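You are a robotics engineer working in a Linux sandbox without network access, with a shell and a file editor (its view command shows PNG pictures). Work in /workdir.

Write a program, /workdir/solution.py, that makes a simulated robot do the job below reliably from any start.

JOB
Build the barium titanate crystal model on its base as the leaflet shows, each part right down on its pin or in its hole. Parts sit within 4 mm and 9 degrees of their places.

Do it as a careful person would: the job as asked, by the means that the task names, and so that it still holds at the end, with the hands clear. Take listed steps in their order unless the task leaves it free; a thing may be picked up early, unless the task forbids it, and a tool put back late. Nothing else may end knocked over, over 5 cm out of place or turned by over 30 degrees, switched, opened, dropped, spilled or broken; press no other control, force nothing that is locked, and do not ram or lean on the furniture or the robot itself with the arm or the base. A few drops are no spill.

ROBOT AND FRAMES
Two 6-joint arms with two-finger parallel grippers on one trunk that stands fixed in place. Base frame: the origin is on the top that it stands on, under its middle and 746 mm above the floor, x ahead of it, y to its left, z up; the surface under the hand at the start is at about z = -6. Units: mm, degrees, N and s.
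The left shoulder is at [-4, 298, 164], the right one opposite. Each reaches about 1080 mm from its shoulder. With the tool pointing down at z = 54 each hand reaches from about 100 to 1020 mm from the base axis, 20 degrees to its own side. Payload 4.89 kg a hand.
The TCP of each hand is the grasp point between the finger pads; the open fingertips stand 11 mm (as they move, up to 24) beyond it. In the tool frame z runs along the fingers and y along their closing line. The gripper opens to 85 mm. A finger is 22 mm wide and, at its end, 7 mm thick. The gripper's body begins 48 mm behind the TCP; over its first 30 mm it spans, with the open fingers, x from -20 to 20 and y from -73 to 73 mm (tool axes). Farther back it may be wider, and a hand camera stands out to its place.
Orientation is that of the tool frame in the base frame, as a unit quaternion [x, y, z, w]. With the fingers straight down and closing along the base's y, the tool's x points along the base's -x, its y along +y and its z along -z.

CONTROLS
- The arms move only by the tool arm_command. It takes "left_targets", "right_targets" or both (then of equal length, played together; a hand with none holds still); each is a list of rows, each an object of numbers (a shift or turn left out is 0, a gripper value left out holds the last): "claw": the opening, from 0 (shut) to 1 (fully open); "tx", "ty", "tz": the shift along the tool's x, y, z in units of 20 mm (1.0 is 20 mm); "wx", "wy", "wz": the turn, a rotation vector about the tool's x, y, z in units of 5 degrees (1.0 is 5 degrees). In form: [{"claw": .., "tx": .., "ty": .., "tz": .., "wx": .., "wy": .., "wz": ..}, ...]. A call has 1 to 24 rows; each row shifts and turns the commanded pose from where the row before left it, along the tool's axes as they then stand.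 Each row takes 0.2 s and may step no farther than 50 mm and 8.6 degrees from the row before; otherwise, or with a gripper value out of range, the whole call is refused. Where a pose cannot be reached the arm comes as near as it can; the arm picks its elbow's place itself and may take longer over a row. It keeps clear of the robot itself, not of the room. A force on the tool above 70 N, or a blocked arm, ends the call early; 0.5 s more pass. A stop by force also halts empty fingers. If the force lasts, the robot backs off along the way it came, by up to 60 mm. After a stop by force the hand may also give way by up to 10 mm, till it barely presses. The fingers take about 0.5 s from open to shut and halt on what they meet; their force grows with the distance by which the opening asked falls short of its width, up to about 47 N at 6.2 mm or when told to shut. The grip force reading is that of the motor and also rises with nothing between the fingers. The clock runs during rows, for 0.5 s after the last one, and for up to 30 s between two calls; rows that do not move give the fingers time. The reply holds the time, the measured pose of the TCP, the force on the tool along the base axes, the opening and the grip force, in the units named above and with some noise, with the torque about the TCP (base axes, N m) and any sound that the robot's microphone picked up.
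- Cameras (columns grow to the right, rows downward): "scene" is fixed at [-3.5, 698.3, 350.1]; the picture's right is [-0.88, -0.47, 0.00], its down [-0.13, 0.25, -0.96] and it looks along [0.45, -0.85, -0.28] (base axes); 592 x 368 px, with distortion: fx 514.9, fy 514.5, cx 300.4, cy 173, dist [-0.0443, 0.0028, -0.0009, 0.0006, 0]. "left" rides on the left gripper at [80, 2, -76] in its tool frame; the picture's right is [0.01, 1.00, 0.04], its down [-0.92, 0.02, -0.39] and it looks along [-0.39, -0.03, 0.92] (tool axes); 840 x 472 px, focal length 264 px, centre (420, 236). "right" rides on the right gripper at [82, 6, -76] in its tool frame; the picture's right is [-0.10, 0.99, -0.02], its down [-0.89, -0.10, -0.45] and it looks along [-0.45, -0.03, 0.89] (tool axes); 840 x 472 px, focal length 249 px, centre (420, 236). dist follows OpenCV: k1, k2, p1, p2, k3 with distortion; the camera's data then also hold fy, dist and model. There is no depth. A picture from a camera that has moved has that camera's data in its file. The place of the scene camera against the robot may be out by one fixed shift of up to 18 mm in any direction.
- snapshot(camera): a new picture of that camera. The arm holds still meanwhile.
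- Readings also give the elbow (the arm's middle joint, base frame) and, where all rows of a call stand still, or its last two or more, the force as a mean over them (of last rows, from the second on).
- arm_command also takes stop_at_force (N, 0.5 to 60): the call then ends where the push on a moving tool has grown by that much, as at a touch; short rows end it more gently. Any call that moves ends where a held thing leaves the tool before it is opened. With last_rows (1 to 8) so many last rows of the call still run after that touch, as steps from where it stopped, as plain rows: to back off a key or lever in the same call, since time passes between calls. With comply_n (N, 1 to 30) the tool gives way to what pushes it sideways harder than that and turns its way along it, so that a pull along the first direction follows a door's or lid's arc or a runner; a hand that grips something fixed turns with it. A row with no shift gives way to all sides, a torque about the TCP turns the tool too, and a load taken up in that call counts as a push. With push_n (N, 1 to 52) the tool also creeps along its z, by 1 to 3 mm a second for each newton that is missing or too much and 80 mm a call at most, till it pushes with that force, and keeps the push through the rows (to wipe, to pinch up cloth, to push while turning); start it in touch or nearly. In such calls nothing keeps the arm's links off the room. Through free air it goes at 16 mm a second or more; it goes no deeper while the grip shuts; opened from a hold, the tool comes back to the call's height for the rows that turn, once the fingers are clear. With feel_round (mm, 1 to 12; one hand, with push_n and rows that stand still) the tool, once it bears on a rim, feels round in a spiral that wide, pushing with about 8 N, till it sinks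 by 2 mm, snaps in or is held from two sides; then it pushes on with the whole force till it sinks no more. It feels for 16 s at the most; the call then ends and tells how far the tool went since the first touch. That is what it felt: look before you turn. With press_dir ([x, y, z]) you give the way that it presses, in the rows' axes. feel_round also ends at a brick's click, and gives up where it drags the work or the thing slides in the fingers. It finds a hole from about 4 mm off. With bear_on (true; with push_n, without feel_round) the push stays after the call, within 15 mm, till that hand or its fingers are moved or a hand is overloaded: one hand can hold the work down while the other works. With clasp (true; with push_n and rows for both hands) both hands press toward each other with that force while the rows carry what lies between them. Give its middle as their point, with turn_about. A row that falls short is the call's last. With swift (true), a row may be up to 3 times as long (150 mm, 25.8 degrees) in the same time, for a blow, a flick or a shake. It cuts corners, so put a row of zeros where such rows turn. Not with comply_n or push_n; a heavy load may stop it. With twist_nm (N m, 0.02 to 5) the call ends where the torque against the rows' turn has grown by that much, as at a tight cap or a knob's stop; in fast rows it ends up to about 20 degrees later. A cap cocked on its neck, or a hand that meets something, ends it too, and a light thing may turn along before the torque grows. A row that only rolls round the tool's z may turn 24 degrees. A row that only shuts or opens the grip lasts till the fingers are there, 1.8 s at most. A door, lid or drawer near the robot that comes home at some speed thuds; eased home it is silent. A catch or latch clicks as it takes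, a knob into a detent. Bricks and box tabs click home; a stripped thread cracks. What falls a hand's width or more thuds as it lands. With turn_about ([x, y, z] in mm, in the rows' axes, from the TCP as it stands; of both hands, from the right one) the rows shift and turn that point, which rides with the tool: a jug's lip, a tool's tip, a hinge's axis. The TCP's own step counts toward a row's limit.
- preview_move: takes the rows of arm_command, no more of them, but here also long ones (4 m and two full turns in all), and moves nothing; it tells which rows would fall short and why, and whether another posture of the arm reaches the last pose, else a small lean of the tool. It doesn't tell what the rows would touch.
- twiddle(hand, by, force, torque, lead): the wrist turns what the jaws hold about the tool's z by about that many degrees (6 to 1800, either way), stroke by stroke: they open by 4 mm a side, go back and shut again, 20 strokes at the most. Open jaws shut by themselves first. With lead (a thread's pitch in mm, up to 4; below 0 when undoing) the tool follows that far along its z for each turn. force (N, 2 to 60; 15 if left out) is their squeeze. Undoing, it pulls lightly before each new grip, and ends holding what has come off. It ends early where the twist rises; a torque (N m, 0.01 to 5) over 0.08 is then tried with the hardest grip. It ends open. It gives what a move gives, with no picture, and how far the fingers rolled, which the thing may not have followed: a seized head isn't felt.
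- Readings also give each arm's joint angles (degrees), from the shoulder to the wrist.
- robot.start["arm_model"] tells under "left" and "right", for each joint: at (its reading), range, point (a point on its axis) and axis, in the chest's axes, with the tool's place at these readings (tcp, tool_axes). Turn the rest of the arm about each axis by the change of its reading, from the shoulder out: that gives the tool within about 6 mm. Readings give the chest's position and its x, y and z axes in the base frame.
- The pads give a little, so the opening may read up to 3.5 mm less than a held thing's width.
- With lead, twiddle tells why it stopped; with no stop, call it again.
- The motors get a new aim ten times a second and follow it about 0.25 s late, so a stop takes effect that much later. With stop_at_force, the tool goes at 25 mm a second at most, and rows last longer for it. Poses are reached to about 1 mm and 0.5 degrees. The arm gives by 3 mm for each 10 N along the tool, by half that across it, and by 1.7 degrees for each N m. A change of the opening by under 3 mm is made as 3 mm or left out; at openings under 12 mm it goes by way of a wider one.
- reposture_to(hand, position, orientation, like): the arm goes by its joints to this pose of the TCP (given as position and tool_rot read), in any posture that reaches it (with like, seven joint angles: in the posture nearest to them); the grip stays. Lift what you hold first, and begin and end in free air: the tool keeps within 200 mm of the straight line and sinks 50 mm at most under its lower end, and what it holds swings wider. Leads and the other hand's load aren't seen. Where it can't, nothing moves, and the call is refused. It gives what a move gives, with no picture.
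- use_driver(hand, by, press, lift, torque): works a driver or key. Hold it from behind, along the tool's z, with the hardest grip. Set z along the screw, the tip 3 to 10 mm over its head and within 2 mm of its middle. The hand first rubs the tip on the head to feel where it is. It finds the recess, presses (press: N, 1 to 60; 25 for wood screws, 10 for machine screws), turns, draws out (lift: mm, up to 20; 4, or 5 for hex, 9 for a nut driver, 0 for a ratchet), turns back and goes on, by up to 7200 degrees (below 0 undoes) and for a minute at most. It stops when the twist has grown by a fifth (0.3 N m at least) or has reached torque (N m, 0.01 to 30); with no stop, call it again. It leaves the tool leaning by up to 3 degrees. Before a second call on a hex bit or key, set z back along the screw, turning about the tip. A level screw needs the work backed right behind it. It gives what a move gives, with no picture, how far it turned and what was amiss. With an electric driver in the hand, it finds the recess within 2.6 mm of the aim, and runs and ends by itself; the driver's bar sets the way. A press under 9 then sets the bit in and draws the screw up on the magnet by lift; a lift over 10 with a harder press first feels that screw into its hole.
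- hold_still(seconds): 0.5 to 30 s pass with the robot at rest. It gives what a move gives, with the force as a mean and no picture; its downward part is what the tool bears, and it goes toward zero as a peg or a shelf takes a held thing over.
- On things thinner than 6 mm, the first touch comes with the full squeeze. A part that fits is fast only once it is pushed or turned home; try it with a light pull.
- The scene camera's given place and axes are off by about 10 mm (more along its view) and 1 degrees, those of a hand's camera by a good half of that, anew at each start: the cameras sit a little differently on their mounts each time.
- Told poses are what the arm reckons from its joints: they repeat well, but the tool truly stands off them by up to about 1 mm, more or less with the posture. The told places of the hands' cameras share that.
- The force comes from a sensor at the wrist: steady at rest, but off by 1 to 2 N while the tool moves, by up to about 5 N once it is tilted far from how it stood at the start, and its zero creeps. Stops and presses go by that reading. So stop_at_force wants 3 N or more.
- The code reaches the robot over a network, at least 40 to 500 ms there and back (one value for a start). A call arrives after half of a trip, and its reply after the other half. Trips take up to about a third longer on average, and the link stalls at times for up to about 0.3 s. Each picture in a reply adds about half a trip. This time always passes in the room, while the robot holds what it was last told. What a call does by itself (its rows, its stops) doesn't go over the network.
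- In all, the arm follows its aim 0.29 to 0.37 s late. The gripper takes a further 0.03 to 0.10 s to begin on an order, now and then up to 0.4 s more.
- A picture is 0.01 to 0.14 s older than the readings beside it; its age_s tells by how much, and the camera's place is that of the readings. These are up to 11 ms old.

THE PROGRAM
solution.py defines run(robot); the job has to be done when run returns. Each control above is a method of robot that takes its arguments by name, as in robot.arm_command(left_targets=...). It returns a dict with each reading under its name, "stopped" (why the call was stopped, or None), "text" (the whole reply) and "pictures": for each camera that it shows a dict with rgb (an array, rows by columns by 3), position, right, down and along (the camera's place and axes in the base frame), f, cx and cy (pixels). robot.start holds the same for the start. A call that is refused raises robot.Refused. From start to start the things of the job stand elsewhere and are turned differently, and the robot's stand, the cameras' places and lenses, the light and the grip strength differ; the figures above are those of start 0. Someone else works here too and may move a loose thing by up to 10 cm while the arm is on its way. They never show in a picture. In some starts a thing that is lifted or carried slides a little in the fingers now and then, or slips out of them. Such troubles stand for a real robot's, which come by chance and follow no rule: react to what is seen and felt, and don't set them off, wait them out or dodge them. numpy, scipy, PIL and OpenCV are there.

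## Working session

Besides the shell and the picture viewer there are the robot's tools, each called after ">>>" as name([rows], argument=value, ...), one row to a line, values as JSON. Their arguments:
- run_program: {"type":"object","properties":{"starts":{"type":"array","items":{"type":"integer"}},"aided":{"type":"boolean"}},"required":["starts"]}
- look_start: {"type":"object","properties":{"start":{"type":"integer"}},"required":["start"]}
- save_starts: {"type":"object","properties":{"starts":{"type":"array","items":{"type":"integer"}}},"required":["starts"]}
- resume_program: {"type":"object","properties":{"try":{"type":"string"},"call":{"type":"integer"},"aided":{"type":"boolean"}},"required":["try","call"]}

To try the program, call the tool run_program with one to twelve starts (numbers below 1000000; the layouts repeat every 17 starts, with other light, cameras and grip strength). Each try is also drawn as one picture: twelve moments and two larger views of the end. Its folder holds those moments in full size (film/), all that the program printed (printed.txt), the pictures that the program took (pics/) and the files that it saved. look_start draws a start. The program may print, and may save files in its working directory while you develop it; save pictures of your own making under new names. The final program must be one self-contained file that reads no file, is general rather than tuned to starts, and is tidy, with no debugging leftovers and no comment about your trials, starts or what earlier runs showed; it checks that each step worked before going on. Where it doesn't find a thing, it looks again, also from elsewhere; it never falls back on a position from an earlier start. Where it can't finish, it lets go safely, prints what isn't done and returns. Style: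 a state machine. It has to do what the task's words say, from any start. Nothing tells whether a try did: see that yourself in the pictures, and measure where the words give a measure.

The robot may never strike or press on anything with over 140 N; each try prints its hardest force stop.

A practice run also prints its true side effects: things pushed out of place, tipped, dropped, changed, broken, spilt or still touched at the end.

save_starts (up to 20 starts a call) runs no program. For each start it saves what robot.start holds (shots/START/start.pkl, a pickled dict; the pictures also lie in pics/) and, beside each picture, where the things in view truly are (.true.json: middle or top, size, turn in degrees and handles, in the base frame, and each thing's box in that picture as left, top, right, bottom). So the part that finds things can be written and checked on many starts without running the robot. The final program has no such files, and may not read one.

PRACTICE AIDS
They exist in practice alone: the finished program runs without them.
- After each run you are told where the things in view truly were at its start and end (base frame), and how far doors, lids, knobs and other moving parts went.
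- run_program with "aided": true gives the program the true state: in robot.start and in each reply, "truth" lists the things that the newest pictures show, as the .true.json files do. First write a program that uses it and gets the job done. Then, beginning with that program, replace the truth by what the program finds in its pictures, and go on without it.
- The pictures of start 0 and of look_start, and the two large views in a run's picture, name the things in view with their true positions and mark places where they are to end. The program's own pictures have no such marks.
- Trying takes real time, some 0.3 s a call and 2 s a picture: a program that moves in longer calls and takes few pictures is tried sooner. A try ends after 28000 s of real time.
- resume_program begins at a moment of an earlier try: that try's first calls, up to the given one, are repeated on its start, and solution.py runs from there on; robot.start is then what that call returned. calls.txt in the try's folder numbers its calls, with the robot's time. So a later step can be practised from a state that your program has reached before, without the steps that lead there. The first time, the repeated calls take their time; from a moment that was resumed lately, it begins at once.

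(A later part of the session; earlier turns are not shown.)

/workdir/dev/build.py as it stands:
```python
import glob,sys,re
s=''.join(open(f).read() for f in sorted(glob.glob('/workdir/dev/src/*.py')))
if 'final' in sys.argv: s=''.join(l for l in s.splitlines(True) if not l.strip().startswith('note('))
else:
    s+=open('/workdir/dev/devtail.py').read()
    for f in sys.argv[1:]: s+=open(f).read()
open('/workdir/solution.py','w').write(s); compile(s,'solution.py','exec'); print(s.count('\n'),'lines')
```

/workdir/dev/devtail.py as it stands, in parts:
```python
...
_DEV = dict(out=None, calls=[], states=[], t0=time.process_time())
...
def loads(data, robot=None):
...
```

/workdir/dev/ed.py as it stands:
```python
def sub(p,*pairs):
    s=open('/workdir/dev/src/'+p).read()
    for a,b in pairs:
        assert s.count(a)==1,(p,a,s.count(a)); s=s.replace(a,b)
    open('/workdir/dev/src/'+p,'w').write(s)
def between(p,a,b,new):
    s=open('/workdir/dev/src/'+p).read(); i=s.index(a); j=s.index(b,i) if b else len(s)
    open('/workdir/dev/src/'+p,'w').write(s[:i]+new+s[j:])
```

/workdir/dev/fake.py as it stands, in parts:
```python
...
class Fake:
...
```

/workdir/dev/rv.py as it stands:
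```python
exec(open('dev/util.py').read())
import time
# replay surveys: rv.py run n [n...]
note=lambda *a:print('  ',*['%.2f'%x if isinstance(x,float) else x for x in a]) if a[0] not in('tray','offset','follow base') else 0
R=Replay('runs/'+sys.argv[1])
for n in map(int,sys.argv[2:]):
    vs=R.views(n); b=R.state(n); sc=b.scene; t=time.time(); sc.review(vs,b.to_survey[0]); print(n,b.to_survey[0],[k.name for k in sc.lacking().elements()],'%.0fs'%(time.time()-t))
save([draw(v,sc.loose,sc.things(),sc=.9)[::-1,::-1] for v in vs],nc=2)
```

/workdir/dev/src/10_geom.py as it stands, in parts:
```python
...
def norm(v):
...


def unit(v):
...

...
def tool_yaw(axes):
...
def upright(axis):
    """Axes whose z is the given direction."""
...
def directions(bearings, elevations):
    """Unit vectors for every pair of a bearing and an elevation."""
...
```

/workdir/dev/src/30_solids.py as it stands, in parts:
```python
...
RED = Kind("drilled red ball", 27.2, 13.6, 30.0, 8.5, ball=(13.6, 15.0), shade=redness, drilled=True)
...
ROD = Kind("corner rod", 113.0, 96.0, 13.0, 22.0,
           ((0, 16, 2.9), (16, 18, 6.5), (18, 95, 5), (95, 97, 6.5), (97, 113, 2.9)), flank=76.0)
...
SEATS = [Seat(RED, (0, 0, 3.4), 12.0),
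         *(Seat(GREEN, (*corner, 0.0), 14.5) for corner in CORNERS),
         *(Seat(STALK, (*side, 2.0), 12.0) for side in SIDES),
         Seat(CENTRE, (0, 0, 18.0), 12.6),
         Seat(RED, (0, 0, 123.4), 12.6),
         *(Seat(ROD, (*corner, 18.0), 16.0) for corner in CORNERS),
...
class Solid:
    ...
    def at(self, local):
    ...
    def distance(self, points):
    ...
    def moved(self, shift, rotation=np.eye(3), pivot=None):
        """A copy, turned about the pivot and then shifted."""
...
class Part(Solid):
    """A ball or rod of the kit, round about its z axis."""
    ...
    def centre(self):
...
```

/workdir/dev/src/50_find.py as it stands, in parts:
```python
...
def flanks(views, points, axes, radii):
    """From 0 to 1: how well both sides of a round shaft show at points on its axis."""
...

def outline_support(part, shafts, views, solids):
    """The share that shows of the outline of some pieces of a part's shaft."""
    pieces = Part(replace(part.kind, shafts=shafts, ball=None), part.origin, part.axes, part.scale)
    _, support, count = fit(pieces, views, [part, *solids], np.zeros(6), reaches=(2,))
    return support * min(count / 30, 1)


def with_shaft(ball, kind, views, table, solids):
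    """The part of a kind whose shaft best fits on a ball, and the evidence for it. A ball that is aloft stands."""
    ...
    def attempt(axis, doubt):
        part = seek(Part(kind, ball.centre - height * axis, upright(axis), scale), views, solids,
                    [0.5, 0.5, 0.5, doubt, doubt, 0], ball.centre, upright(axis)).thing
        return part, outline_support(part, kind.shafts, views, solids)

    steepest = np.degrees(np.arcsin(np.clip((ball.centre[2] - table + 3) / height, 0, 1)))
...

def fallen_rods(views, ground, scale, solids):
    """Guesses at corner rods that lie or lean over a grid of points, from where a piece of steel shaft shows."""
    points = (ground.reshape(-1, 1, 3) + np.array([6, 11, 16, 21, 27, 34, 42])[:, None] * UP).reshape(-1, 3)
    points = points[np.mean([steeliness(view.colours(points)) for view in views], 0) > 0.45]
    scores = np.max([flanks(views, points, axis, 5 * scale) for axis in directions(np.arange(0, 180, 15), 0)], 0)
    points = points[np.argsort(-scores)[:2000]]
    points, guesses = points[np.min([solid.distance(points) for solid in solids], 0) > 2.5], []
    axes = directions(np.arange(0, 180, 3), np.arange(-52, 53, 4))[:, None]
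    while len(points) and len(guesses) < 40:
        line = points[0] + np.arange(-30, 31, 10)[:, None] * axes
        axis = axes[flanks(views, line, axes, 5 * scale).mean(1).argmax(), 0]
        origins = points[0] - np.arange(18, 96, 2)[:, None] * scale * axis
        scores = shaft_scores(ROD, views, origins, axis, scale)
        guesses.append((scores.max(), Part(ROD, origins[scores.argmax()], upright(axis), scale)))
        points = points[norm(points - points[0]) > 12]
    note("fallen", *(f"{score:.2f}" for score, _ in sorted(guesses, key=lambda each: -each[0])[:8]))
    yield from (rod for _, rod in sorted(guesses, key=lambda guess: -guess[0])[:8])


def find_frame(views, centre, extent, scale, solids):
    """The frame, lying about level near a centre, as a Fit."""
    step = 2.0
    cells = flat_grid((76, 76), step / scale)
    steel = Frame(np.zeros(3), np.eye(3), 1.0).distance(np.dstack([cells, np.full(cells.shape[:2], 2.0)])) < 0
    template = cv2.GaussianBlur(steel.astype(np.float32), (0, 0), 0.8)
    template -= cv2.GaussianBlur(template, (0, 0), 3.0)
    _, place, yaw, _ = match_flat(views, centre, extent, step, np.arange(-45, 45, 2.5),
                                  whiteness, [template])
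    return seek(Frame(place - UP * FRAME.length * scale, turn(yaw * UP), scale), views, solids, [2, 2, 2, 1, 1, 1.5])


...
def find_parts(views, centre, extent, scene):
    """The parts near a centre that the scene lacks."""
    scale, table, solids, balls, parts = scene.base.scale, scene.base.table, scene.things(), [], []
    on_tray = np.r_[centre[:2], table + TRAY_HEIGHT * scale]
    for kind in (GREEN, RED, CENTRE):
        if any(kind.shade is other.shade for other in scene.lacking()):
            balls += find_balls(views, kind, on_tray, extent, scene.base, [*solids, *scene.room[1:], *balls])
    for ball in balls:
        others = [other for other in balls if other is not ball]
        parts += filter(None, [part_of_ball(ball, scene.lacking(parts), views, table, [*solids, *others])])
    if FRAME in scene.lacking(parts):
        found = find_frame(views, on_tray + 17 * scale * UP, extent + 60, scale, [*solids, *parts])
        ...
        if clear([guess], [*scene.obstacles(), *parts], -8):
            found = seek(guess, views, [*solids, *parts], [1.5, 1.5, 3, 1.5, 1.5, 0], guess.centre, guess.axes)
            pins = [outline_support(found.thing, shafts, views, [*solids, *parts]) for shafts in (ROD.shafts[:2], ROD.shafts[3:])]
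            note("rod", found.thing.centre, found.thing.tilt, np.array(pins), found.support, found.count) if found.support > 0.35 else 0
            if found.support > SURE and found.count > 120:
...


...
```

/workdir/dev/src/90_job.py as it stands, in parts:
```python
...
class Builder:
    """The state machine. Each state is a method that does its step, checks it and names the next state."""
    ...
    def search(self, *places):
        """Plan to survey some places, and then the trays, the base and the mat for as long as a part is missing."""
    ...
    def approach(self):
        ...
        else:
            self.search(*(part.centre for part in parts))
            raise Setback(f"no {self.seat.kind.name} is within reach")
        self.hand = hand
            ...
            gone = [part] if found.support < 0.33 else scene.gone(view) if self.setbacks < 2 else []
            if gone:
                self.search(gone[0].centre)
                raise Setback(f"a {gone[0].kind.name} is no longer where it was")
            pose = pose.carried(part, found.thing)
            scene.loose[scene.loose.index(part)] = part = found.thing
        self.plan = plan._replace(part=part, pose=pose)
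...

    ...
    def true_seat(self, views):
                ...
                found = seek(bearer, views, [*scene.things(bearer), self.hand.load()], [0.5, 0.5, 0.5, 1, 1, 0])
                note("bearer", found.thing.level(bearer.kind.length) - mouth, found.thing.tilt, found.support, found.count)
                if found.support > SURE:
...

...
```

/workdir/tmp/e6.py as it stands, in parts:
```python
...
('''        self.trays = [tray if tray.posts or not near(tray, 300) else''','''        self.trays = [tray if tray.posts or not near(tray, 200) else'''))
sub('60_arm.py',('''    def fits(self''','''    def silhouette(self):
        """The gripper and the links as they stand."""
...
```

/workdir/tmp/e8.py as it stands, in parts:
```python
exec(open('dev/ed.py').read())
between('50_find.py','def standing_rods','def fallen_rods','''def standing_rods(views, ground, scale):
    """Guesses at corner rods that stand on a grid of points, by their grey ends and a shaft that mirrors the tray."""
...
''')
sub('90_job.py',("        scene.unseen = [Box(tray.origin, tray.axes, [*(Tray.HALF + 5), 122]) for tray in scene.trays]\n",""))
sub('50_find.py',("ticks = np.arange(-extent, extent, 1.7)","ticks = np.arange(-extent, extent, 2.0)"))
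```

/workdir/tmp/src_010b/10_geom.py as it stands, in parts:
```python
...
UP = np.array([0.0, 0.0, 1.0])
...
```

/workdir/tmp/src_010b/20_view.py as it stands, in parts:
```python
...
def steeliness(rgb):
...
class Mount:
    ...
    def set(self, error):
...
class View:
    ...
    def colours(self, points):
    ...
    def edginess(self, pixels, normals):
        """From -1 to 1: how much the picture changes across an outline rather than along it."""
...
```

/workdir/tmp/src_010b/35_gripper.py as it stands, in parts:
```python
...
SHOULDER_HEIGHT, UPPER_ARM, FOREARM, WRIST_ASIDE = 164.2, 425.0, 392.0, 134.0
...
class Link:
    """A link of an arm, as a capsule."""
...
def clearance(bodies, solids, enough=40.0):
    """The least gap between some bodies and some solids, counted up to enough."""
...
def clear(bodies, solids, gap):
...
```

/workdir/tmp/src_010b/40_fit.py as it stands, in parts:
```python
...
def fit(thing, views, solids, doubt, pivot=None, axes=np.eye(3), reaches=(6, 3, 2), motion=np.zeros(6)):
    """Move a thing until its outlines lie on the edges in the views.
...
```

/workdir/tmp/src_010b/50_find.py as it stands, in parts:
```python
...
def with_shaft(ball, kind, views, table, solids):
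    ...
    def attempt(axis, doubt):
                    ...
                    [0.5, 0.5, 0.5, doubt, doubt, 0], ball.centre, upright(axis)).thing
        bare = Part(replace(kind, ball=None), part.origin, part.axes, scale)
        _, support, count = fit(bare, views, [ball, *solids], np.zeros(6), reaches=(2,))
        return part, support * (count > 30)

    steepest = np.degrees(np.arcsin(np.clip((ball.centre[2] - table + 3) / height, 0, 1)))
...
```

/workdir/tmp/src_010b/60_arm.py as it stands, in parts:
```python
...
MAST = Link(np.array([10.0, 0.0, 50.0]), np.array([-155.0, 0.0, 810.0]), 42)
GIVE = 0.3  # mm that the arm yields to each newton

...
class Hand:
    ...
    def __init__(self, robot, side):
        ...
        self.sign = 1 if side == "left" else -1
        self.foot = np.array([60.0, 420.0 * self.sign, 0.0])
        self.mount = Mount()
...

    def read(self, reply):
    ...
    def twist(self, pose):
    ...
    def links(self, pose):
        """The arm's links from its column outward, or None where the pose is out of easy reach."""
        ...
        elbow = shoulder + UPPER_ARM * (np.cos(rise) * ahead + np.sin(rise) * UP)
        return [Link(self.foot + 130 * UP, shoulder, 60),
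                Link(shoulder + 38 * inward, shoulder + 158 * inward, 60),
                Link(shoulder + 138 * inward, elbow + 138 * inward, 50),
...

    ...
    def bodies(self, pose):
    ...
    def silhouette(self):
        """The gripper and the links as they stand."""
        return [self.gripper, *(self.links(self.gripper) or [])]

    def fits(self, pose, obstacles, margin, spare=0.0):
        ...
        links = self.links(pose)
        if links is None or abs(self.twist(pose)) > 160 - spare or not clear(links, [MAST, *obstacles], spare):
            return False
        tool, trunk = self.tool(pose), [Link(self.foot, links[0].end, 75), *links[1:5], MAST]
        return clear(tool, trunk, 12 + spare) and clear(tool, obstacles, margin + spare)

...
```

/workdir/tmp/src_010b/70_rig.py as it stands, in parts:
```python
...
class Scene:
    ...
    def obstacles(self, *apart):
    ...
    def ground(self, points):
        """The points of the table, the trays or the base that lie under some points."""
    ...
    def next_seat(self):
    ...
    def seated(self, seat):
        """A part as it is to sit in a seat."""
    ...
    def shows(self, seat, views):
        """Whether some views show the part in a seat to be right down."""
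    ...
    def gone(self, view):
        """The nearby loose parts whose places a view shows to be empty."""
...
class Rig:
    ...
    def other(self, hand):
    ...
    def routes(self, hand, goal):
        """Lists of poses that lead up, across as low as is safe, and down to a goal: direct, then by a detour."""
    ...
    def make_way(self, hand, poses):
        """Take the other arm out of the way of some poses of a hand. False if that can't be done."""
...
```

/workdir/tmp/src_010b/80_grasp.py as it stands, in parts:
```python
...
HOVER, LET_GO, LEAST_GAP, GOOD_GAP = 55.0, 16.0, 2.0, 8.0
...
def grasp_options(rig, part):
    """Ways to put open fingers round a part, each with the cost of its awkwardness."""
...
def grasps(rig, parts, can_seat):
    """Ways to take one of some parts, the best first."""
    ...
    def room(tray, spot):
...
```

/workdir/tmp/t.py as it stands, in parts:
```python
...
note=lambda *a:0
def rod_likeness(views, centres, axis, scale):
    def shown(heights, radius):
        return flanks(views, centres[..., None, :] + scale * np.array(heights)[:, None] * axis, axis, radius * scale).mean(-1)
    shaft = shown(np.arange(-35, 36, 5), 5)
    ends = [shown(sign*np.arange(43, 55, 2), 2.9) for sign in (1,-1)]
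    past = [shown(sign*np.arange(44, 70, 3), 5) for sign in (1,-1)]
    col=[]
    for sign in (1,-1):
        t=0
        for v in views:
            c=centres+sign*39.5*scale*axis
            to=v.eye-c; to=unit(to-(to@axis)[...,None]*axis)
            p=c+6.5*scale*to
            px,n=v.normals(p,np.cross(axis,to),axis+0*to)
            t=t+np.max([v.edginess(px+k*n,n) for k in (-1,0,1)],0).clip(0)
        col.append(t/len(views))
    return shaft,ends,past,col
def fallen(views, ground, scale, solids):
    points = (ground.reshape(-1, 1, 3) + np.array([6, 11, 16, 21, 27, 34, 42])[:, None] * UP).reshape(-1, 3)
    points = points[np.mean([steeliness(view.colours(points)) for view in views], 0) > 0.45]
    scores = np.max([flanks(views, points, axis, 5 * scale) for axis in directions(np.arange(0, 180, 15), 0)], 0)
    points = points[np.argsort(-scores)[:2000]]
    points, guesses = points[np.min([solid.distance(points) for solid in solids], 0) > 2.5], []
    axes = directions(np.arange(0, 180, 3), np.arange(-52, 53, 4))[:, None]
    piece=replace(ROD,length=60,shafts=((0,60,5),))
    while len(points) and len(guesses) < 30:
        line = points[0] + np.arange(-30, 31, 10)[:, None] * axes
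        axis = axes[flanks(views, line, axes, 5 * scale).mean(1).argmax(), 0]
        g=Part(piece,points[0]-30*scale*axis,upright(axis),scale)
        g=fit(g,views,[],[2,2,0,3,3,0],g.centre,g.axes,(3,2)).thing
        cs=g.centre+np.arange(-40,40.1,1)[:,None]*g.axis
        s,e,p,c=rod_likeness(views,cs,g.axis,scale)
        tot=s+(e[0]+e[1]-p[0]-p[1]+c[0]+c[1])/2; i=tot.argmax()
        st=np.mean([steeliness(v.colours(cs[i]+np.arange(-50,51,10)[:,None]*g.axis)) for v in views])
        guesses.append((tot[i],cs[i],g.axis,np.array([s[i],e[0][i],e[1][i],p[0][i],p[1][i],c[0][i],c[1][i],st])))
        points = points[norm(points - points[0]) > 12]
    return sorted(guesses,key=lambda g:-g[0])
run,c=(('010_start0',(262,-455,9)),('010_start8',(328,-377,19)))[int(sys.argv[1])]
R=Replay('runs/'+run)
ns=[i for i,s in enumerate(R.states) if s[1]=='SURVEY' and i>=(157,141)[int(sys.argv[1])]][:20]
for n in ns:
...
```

```bash
cd /workdir && cat > tmp/e9.py <<'EOF'
exec(open('dev/ed.py').read())
between('50_find.py','def fallen_rods','def find_frame','''def rod_likeness(views, centres, axis, scale):
    """From 0 to 1: how well a shaft with a collar and a pin at both ends shows, for some centres along an axis."""
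    def shown(heights, radius):
        return flanks(views, centres[:, None] + scale * heights[:, None] * axis, axis, radius * scale).mean(1)

    def collar(view, middles):
        toward = unit(np.cross(axis, np.cross(view.eye - middles, axis)))
        pixels, normals = view.normals(middles + 6.5 * scale * toward, np.cross(axis, toward), axis)
        return np.max([view.edginess(pixels + step * normals, normals) for step in (-1, 0, 1)], 0).clip(0)

    scores = shown(np.arange(-35, 36, 5), 5) ** 2
    for sign in (1, -1):
        pin = shown(sign * np.arange(43, 55, 2), 2.9) - shown(sign * np.arange(44, 70, 3), 5)
        scores *= pin.clip(0) * np.mean([collar(view, centres + sign * 39.5 * scale * axis) for view in views], 0)
    return scores ** (1 / 6)


def fallen_rods(views, ground, scale, solids):
    """Guesses at corner rods that lie or lean over a grid of points, from where a piece of steel shaft shows."""
    points = (ground.reshape(-1, 1, 3) + np.array([6, 11, 16, 21, 27, 34, 42])[:, None] * UP).reshape(-1, 3)
    points = points[np.mean([steeliness(view.colours(points)) for view in views], 0) > 0.45]
    scores = np.max([flanks(views, points, axis, 5 * scale) for axis in directions(np.arange(0, 180, 15), 0)], 0)
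    points = points[np.argsort(-scores)[:2000]]
    points, guesses = points[np.min([solid.distance(points) for solid in solids], 0) > 2.5], []
    axes = directions(np.arange(0, 180, 3), np.arange(-52, 53, 4))[:, None]
    while len(points) and len(guesses) < 40:
        line = points[0] + np.arange(-30, 31, 10)[:, None] * axes
        axis = axes[flanks(views, line, axes, 5 * scale).mean(1).argmax(), 0]
        piece = Part(replace(ROD, shafts=((-30, 30, 5),)), points[0], upright(axis), scale)
        piece = fit(piece, views, [], [2, 2, 0, 3, 3, 0], axes=piece.axes, reaches=(3, 2)).thing
        centres = piece.at(np.arange(-40, 41)[:, None] * UP)
        scores = rod_likeness(views, centres, piece.axis, scale)
        origin = centres[scores.argmax()] - ROD.length / 2 * scale * piece.axis
        guesses.append((scores.max(), Part(ROD, origin, piece.axes, scale)))
        points = points[norm(points - points[0]) > 12]
    note("fallen", *(f"{score:.2f}" for score, _ in sorted(guesses, key=lambda each: -each[0])[:8]))
    yield from (rod for score, rod in sorted(guesses, key=lambda guess: -guess[0]) if score > 0.32)


''')
sub('50_find.py',('''            pins = [outline_support(found.thing, shafts, views, [*solids, *parts]) for shafts in (ROD.shafts[:2], ROD.shafts[3:])]
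''',''),('found.thing.tilt, np.array(pins), found','found.thing.tilt, found'),
('''def outline_support(part, shafts, views, solids):
    """The share that shows of the outline of some pieces of a part's shaft."""
    pieces = Part(replace(part.kind, shafts=shafts, ball=None), part.origin, part.axes, part.scale)
    _, support, count = fit(pieces, views, [part, *solids], np.zeros(6), reaches=(2,))
    return support * min(count / 30, 1)


''',''),
('''        return part, outline_support(part, kind.shafts, views, solids)
''','''        bare = Part(replace(kind, ball=None), part.origin, part.axes, scale)
        _, support, count = fit(bare, views, [ball, *solids], np.zeros(6), reaches=(2,))
        return part, support * min(count / 30, 1)
'''),
("[1.5, 1.5, 3, 1.5, 1.5, 0], guess.centre, guess.axes)","[2, 2, 2, 0.8, 0.8, 0], guess.centre, guess.axes)"))
sub('90_job.py',('''            self.search(*(part.centre for part in parts))
''','''            scene.loose = [part for part in scene.loose if part not in parts or part.stands]
            self.search(*(part.centre for part in parts))
'''))
EOF
python tmp/e9.py && (timeout 570 python dev/rv.py 010_start0 157 158 164 168 169 179 > tmp/o1.txt 2>&1 & timeout 570 python dev/rv.py 010_start8 142 144 152 153 141 > tmp/o2.txt 2>&1; wait); cat tmp/o1.txt tmp/o2.txt | grep -v refind | cut -c1-160
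```

```text
   fallen 0.54 0.54 0.54 0.53 0.24 0.23 0.23 0.22
   rod [ 262.09 -455.43    9.31] 88.84 0.59 437
157 [ 341.46 -351.01    3.92] [] 7s
   rod [ 292.78 -232.62   60.2 ] 1.10 0.36 176
   fallen 0.20 0.20 0.17 0.16 0.15 0.15 0.14 0.13
158 [344.36 -84.9   15.  ] ['corner rod'] 7s
   fallen 0.52 0.44 0.37 0.31 0.28 0.27 0.19 0.16
   rod [ 262.13 -455.3     9.38] 88.75 0.64 488
164 [ 344.36 -564.9    -5.49] [] 9s
   fallen 0.42 0.31 0.29 0.25 0.17 0.13 0.12 0.10
   rod [ 262.   -455.28    9.36] 89.40 0.62 368
168 [ 341.46 -351.01    3.92] [] 6s
   rod [ 353.83 -226.91   56.33] 0.62 0.42 175
   fallen 0.26 0.21 0.20 0.18 0.17 0.15 0.13 0.12
169 [344.67 -85.06  14.82] ['corner rod'] 10s
   fallen 0.45 0.42 0.41 0.33 0.29 0.28 0.27 0.24
   rod [ 261.85 -455.37    9.49] 89.55 0.61 314
179 [ 341.46 -351.01    3.92] [] 6s
   rod [ 325.76 -339.2    57.31] 0.39 0.43 141
   rod [ 486.65 -254.47   44.81] 0.43 0.38 448
   rod [ 486.91 -133.37   51.37] 2.04 0.37 450
   fallen 0.31 0.29 0.26 0.21 0.20 0.17 0.16 0.15
142 [ 340.55 -148.62   14.72] ['corner rod'] 11s
   rod [ 263.5  -408.98   59.3 ] 1.85 0.45 164
   rod [ 247.03 -416.03   58.48] 0.97 0.36 105
   fallen 0.38 0.21 0.16 0.16 0.14 0.13 0.13 0.10
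   rod [ 327.59 -376.9    19.36] 105.94 0.55 289
144 [ 140.55 -278.62   -5.48] [] 8s
   fallen 0.44 0.42 0.34 0.31 0.28 0.26 0.23 0.22
   rod [ 328.73 -377.68   17.16] 105.22 0.46 445
   rod [ 328.37 -377.29   18.04] 103.34 0.55 453
152 [ 288.   -408.37    3.91] [] 11s
   fallen 0.29 0.22 0.21 0.19 0.18 0.17 0.17 0.16
153 [ 340.45 -149.01   14.75] ['corner rod'] 11s
   fallen 0.46 0.46 0.31 0.29 0.28 0.23 0.20 0.19
   rod [ 328.14 -377.01   18.24] 103.09 0.53 496
141 [ 288.   -408.37    3.91] [] 6s
```

```bash
cd /workdir && cat > tmp/e10.py <<'EOF'
exec(open('dev/ed.py').read())
sub('90_job.py',('''            if gone:
                self.search(gone[0].centre)
''','''            if gone:
                if gone[0] is part and self.setbacks:
                    scene.loose.remove(part)
                self.search(gone[0].centre)
'''))
EOF
python tmp/e10.py; cat dev/fake.py; (timeout 570 python dev/fake.py 1 3 5 6 9 > tmp/o1.txt 2>&1 & timeout 570 python dev/fake.py 10 11 13 15 16 > tmp/o2.txt 2>&1; wait); cat tmp/o1.txt tmp/o2.txt | cut -c1-200 | tail -40
```

```text
exec(open('dev/util.py').read())
import time
class Fake:
    class Refused(Exception): pass
    def __init__(s):
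        s.h={'left':[np.array([340,200,345.]),tool_axes(0),85],'right':[np.array([340,-280,345.]),tool_axes(0),85]}; s.t=0; s.start=s.rep(); s.n=0
    def rep(s):
        r={'t':round(s.t,1),'stopped':None}
        for k,(p,R,w) in s.h.items(): r.update({k+'_position':p,k+'_tool_rot':Rotation.from_matrix(R).as_quat(),k+'_grip_width':w,k+'_wrist_force':[0,0,0]})
        return r
    def preview_move(s,**k): return {'text':'ok'}
    def hold_still(s,**k): return s.rep()
    def arm_command(s,**k):
        for side,h in s.h.items():
            for r in k.get(side+'_targets',[]):
                t=20*np.array([r[a] for a in('tx','ty','tz')]); w=5*np.array([r[a] for a in('wx','wy','wz')]); assert norm(t)<50 and norm(w)<8.6
                h[0]=h[0]+h[1]@t; h[1]=h[1]@turn(w); s.t+=.2
                if 'claw' in r: h[2]=r['claw']*85 or s.b.plan.width
            if k.get('stop_at_force')==Builder.PUSH and side+'_targets' in k: h[0]=h[0]+2.5*UP
        s.t+=.8; s.n+=1; return s.rep()
seek=lambda t,*a:Fit(t,1.,999); fit_base=seek; Rig.picture=lambda s,h:types.SimpleNamespace(eye=h.aim.at(CAMERA_PLACE)); checkpoint=lambda *a:''
Scene.gone=lambda s,v:[]; Scene.follow_base=lambda s,v:0
def rev(s,views,c): print('v%d'%len(views),end=' '); s.n=getattr(s,'n',0)+1
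Scene.review=rev
def dry(s,edit=None):
    _DEV['out']=open(f'tmp/fake{s}.txt','w'); t0=time.time()
    r=Fake(); b=r.b=Builder(r); b.scene.__dict__.update(loads(open(f'tmp/scene{s}.pkl','rb').read()).__dict__); sc=b.scene
    if edit: edit(b)
    def prep():
        b.prepared=True; b.search(); return State.SURVEY
    b.prepare=prep; b.PATIENCE=2; sc.lacking=lambda *a:[ROD]*(getattr(sc,'n',0)<2)
    b.run(); print(s,'sim %.0f calls %d cpu %.0f'%(r.t,r.n,time.time()-t0),flush=True); return b
if __name__=='__main__' and 'fake' in sys.argv[0]:
    for s in (map(int,sys.argv[1:]) if sys.argv[1:] else S6): dry(s)
v4 v4 The model is built.
1 sim 509 calls 210 cpu 66
v4 v4 The model is built.
3 sim 552 calls 220 cpu 73
v4 v4 The model is built.
5 sim 544 calls 216 cpu 71
v4 v4 The model is built.
6 sim 548 calls 222 cpu 67
v4 v4 The model is built.
9 sim 538 calls 218 cpu 67
v4 v4 The model is built.
10 sim 541 calls 216 cpu 70
v4 v4 The model is built.
11 sim 542 calls 215 cpu 68
v4 v4 The model is built.
13 sim 533 calls 214 cpu 72
v4 v4 approach: no drilled red ball is within reach
v4 approach: no drilled red ball is within reach
v4 approach: no drilled red ball is within reach
Not fitted: drilled red ball, corner rod, corner rod, corner rod, corner rod, square frame, green ball, green ball, green ball, green ball
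15 sim 293 calls 115 cpu 129
v4 v4 The model is built.
16 sim 551 calls 219 cpu 68
```

```bash
cd /workdir && cat > tmp/t.py <<'EOF'
exec(open('dev/fake.py').read())
_DEV['out']=open('/dev/null','w')
r=Fake(); b=r.b=Builder(r); sc=b.scene; sc.__dict__.update(loads(open(f'tmp/scene15.pkl','rb').read()).__dict__)
for p in sc.loose: print(p.kind.name,p.centre)
print(sc.base.origin,[ (x.origin,x.half) for x in sc.room[3:]])
reds=sorted([p for p in sc.loose if p.kind is RED],key=lambda p:p.centre[0])
for seat in SEATS[:10]:
    sc.placed[seat]=sc.seated(seat)
    c=[p for p in sc.loose if p.kind is seat.kind and p is not reds[0]]; sc.loose.remove(max(c,key=lambda p:p.centre[1]))
b.seat=sc.next_seat()
for plan in islice(grasps(b.rig,[reds[0]],b.can_seat),12):
    hand,part,pose=plan[:3]
    high = max(HOVER, sc.base.table + 175 - pose.origin[2]); goal=pose.moved(high*UP)
    rs=list(b.rig.routes(hand,goal))
    print(hand.side,round(tool_yaw(pose.axes)),pose.axis,len(rs),[b.rig.make_way(hand,[*x[2:],goal,pose]) for x in rs], clearance(hand.bodies(pose),b.rig.other(hand).links(b.rig.other(hand).aim)[:2]))
EOF
python tmp/t.py
```

```text
stalked red ball [274.77 283.6   43.82]
stalked red ball [321.35 299.32  46.24]
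stalked red ball [385.49 283.69  43.65]
stalked red ball [451.55 282.16  43.45]
square frame [343.38 130.14  15.09]
corner rod [410.7  233.6   56.79]
corner rod [318.04 234.37  58.6 ]
corner rod [355.83 231.84  57.29]
corner rod [240.44 220.82  57.39]
green ball [ 244.6  -433.88   16.5 ]
green ball [ 268.1 -377.5   16. ]
green ball [ 262.46 -294.08   15.91]
green ball [ 313.52 -387.9    15.85]
green ball [ 286.51 -241.65   15.56]
green ball [ 332.72 -436.45   15.95]
green ball [ 341.28 -337.66   15.77]
green ball [ 356.49 -250.97   15.22]
drilled red ball [ 169.4  -426.3    13.22]
drilled red ball [ 208.29 -250.68   12.38]
blue centre ball [ 212.78 -339.37   58.53]
[294.77 -83.88  10.32] [(array([369.12, 765.87, -10.3 ]), array([ 200., 2000.,  350.])), (array([ 243.22, -821.08,  -10.3 ]), array([ 200., 2000., 1500.]))]
left 15 [-0.25 -0.07 -0.97] 2 [False, False] -41.75472481047585
left 30 [-0.22 -0.13 -0.97] 2 [False, False] -30.1379000489258
left 45 [-0.18 -0.18 -0.97] 2 [False, False] -10.185630856589569
left 60 [-0.13 -0.22 -0.97] 2 [False, False] -2.4045375837036502
left 0 [-0.26  0.   -0.97] 2 [False, False] -37.29969707529263
left 15 [-0.25 -0.07 -0.97] 2 [False, False] -42.1794823246585
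left -120 [-0.13 -0.22 -0.97] 2 [False, False] -2.404537583703636
left 30 [-0.22 -0.13 -0.97] 2 [False, False] -30.423688974173594
left 0 [-0.26  0.   -0.97] 2 [False, False] -37.65760981717547
left -135 [-0.18 -0.18 -0.97] 2 [False, False] 9.739593061657928
left -150 [-0.22 -0.13 -0.97] 2 [False, False] 10.90759060312682
left 45 [-0.18 -0.18 -0.97] 2 [False, False] -10.185630856589569
```

```bash
cd /workdir && cat > tmp/e11.py <<'EOF'
exec(open('dev/ed.py').read())
sub('60_arm.py',('''GIVE = 0.3''','''COLUMNS = [Link(np.array([60.0, y, 0.0]), np.array([60.0, y, SHOULDER_HEIGHT]), 75) for y in (420.0, -420.0)]
GIVE = 0.3'''),
("self.foot = np.array([60.0, 420.0 * self.sign, 0.0])","self.foot = COLUMNS[self.sign < 0].start"),
("[Link(self.foot, links[0].end, 75), *links[1:5], MAST]","[*COLUMNS, *links[1:5], MAST]"))
EOF
python tmp/e11.py; python tmp/t.py | tail -12; python dev/fake.py 15; grep -n "==" tmp/fake15.txt | awk '{print $3}' | sort | uniq -c
```

```text
green ball [ 244.6  -433.88   16.5 ]
green ball [ 268.1 -377.5   16. ]
green ball [ 262.46 -294.08   15.91]
green ball [ 313.52 -387.9    15.85]
green ball [ 286.51 -241.65   15.56]
green ball [ 332.72 -436.45   15.95]
green ball [ 341.28 -337.66   15.77]
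green ball [ 356.49 -250.97   15.22]
drilled red ball [ 169.4  -426.3    13.22]
drilled red ball [ 208.29 -250.68   12.38]
blue centre ball [ 212.78 -339.37   58.53]
[294.77 -83.88  10.32] [(array([369.12, 765.87, -10.3 ]), array([ 200., 2000.,  350.])), (array([ 243.22, -821.08,  -10.3 ]), array([ 200., 2000., 1500.]))]
v4 v4 approach: no drilled red ball is within reach
v4 approach: no drilled red ball is within reach
v4 approach: no drilled red ball is within reach
Not fitted: drilled red ball, corner rod, corner rod, corner rod, corner rod, square frame, green ball, green ball, green ball, green ball
15 sim 294 calls 115 cpu 53
     10 ALIGN
     13 APPROACH
     10 CARRY
      1 FINISH
     10 GRASP
     10 INSERT
      1 PREPARE
      2 RECOVER
     10 RELEASE
      4 SURVEY
```

```bash
cd /workdir && cat >> tmp/t.py <<'EOF'
seen=set()
for cost,g in grasp_options(b.rig,reds[0]):
    hand,part,pose=g[:3]; pitch=round(np.degrees(np.arcsin(pose.axes[2,0]))); key=(hand.side,round(tool_yaw(pose.axes)),pitch)
    if key in seen: continue
    seen.add(key); L=hand.links(pose)
    if L is None: continue
    up=pose.moved(145*UP); Lu=hand.links(up)
    ob=sc.obstacles(part)
    vals=dict(col=clearance([pose],COLUMNS),colup=clearance([pose.moved(60*UP)],COLUMNS),own=clearance([pose],L[1:5]),ownup=clearance([up],Lu[1:5]) if Lu else -99,obst=clearance([pose],ob),lk=clearance(L,[MAST,*ob]),tw=160-abs(hand.twist(pose)))
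    if sorted(vals.values())[0]>-6: print(key,{k:round(v) for k,v in vals.items()})
EOF
python tmp/t.py | grep "^("
```

```text
('right', 0, 45) {'col': 5, 'colup': 15, 'own': 3, 'ownup': 14, 'obst': 4, 'lk': 40, 'tw': 131}
('left', 15, 45) {'col': 0, 'colup': 10, 'own': 40, 'ownup': 40, 'obst': 4, 'lk': 40, 'tw': 84}
('right', 15, 45) {'col': 0, 'colup': 10, 'own': 8, 'ownup': 18, 'obst': 4, 'lk': 40, 'tw': 125}
('left', 30, 45) {'col': -4, 'colup': 6, 'own': 40, 'ownup': 40, 'obst': 4, 'lk': 40, 'tw': 69}
('right', 30, 45) {'col': -4, 'colup': 6, 'own': 13, 'ownup': 19, 'obst': 4, 'lk': 40, 'tw': 119}
('left', 60, 45) {'col': -5, 'colup': -1, 'own': 40, 'ownup': 40, 'obst': 0, 'lk': 3, 'tw': 37}
('right', 60, 45) {'col': -5, 'colup': -1, 'own': 18, 'ownup': 16, 'obst': 0, 'lk': 40, 'tw': 105}
('right', 165, -30) {'col': 19, 'colup': 19, 'own': 18, 'ownup': -3, 'obst': 4, 'lk': 40, 'tw': 9}
('left', -180, -15) {'col': 1, 'colup': 3, 'own': 40, 'ownup': 40, 'obst': 4, 'lk': 15, 'tw': 49}
('right', -180, -30) {'col': 23, 'colup': 23, 'own': 25, 'ownup': 5, 'obst': -3, 'lk': 40, 'tw': 16}
('left', -165, -15) {'col': -3, 'colup': -1, 'own': 40, 'ownup': 40, 'obst': 4, 'lk': 19, 'tw': 64}
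('left', -165, -30) {'col': 16, 'colup': 16, 'own': 40, 'ownup': 40, 'obst': -3, 'lk': 40, 'tw': 60}
('right', -165, -30) {'col': 16, 'colup': 16, 'own': 23, 'ownup': 9, 'obst': -3, 'lk': 40, 'tw': 23}
('left', -150, -15) {'col': -4, 'colup': -2, 'own': 40, 'ownup': 40, 'obst': 4, 'lk': 21, 'tw': 79}
('left', -150, -30) {'col': 9, 'colup': 9, 'own': 40, 'ownup': 40, 'obst': -4, 'lk': 40, 'tw': 75}
('left', -135, -30) {'col': 4, 'colup': 4, 'own': 40, 'ownup': 40, 'obst': 1, 'lk': 40, 'tw': 90}
('right', -15, 45) {'col': 3, 'colup': 13, 'own': -4, 'ownup': 7, 'obst': 4, 'lk': 19, 'tw': 137}
```

```bash
cd /workdir && cat > tmp/e12.py <<'EOF'
exec(open('dev/ed.py').read())
sub('60_arm.py',("SHOULDER_HEIGHT]), 75) for","SHOULDER_HEIGHT]), 62) for"),
("self.foot = COLUMNS[self.sign < 0].start","self.column, self.other_column = COLUMNS[::self.sign]\n        self.foot = self.column.start"),
("[*COLUMNS, *links[1:5], MAST]","[*COLUMNS, *links[:4], MAST]"),
("clear(tool, trunk, 12 + spare)","clear(tool, trunk, 5 + spare)"),
('''        if links is None or abs(self.twist(pose)) > 160 - spare or not clear(links, [MAST, *obstacles], spare):
            return False
''','''        if links is None or abs(self.twist(pose)) > 160 - spare:
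            return False
'''),
("return clear(tool, trunk, 5 + spare) and clear(tool, obstacles, margin + spare)",
 "return (clear(links, [MAST, self.other_column, *obstacles], spare)\n                and clear(tool, trunk, 5 + spare) and clear(tool, obstacles, margin + spare))"),
('''[Link(self.foot + 130 * UP, shoulder, 60),
                Link(''','''[Link('''),
("return [self.gripper, *(self.links(self.gripper) or [])]","return [self.gripper, self.column, *(self.links(self.gripper) or [])]"))
EOF
python tmp/e12.py; grep -n "links(" dev/src/*.py | cut -c1-170; python tmp/t.py | grep -E "^(left|right)"; python dev/fake.py 15; grep -n "==" tmp/fake15.txt | awk '{print $3}' | sort | uniq -c; grep "sighted drilled" tmp/fake15.txt
```

```text
dev/src/60_arm.py:48:    def links(self, pose):
dev/src/60_arm.py:73:        return [*self.tool(pose), *(self.links(pose) or [])]
dev/src/60_arm.py:77:        return [self.gripper, self.column, *(self.links(self.gripper) or [])]
dev/src/60_arm.py:81:        links = self.links(pose)
dev/src/80_grasp.py:51:    if hand.links(pose) is None or not clear(poses, obstacles, LEAST_GAP):
dev/src/80_grasp.py:56:    links = clearance([link for end in ends for link in hand.links(end)], obstacles, GOOD_GAP)
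dev/src/80_grasp.py:66:        if hand.links(pose) is None or not clear(hand.bodies(pose), [part], LEAST_GAP):
right 30 [-0.61 -0.35 -0.71] 2 [True, True] 40.0
right 30 [-0.61 -0.35 -0.71] 2 [True, True] 40.0
right 30 [-0.61 -0.35 -0.71] 2 [True, True] 40.0
right 30 [-0.61 -0.35 -0.71] 2 [True, True] 40.0
right 60 [-0.35 -0.61 -0.71] 2 [True, True] 40.0
right 30 [-0.61 -0.35 -0.71] 2 [True, True] 40.0
left -150 [-0.22 -0.13 -0.97] 2 [True, True] 31.42576663444352
left -165 [-0.25 -0.07 -0.97] 2 [True, True] 31.976352014410878
right 60 [-0.35 -0.61 -0.71] 2 [True, True] 40.0
right 30 [-0.61 -0.35 -0.71] 2 [True, True] 40.0
left -180 [-0.26  0.   -0.97] 2 [True, True] 33.57379876279883
left -150 [-0.22 -0.13 -0.97] 2 [True, True] 30.723664474191537
v4 v4 The model is built.
15 sim 545 calls 217 cpu 69
     20 ALIGN
     21 APPROACH
     20 CARRY
      1 FINISH
     20 GRASP
     20 INSERT
      1 INSPECT
      1 PREPARE
     20 RELEASE
      2 SURVEY
[0] sighted drilled red ball [0. 0. 0.] 1.00 999 15.00 [-0.25 -0.07 -0.97] 45.45
[0] sighted drilled red ball [0. 0. 0.] 1.00 999 15.00 [-0.25 -0.07 -0.97] 45.45
[0] sighted drilled red ball [0. 0. 0.] 1.00 999 30.00 [-0.61 -0.35 -0.71] 45.45
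[0] sighted drilled red ball [0. 0. 0.] 1.00 999 30.00 [-0.61 -0.35 -0.71] 45.45
```

```bash
cd /workdir && echo "Builder.PATIENCE = 5" > tmp/h_short.py && python dev/build.py tmp/h_short.py && rm -rf tmp/src_012 && cp -r dev/src tmp/src_012
```

```text
2036 lines
```

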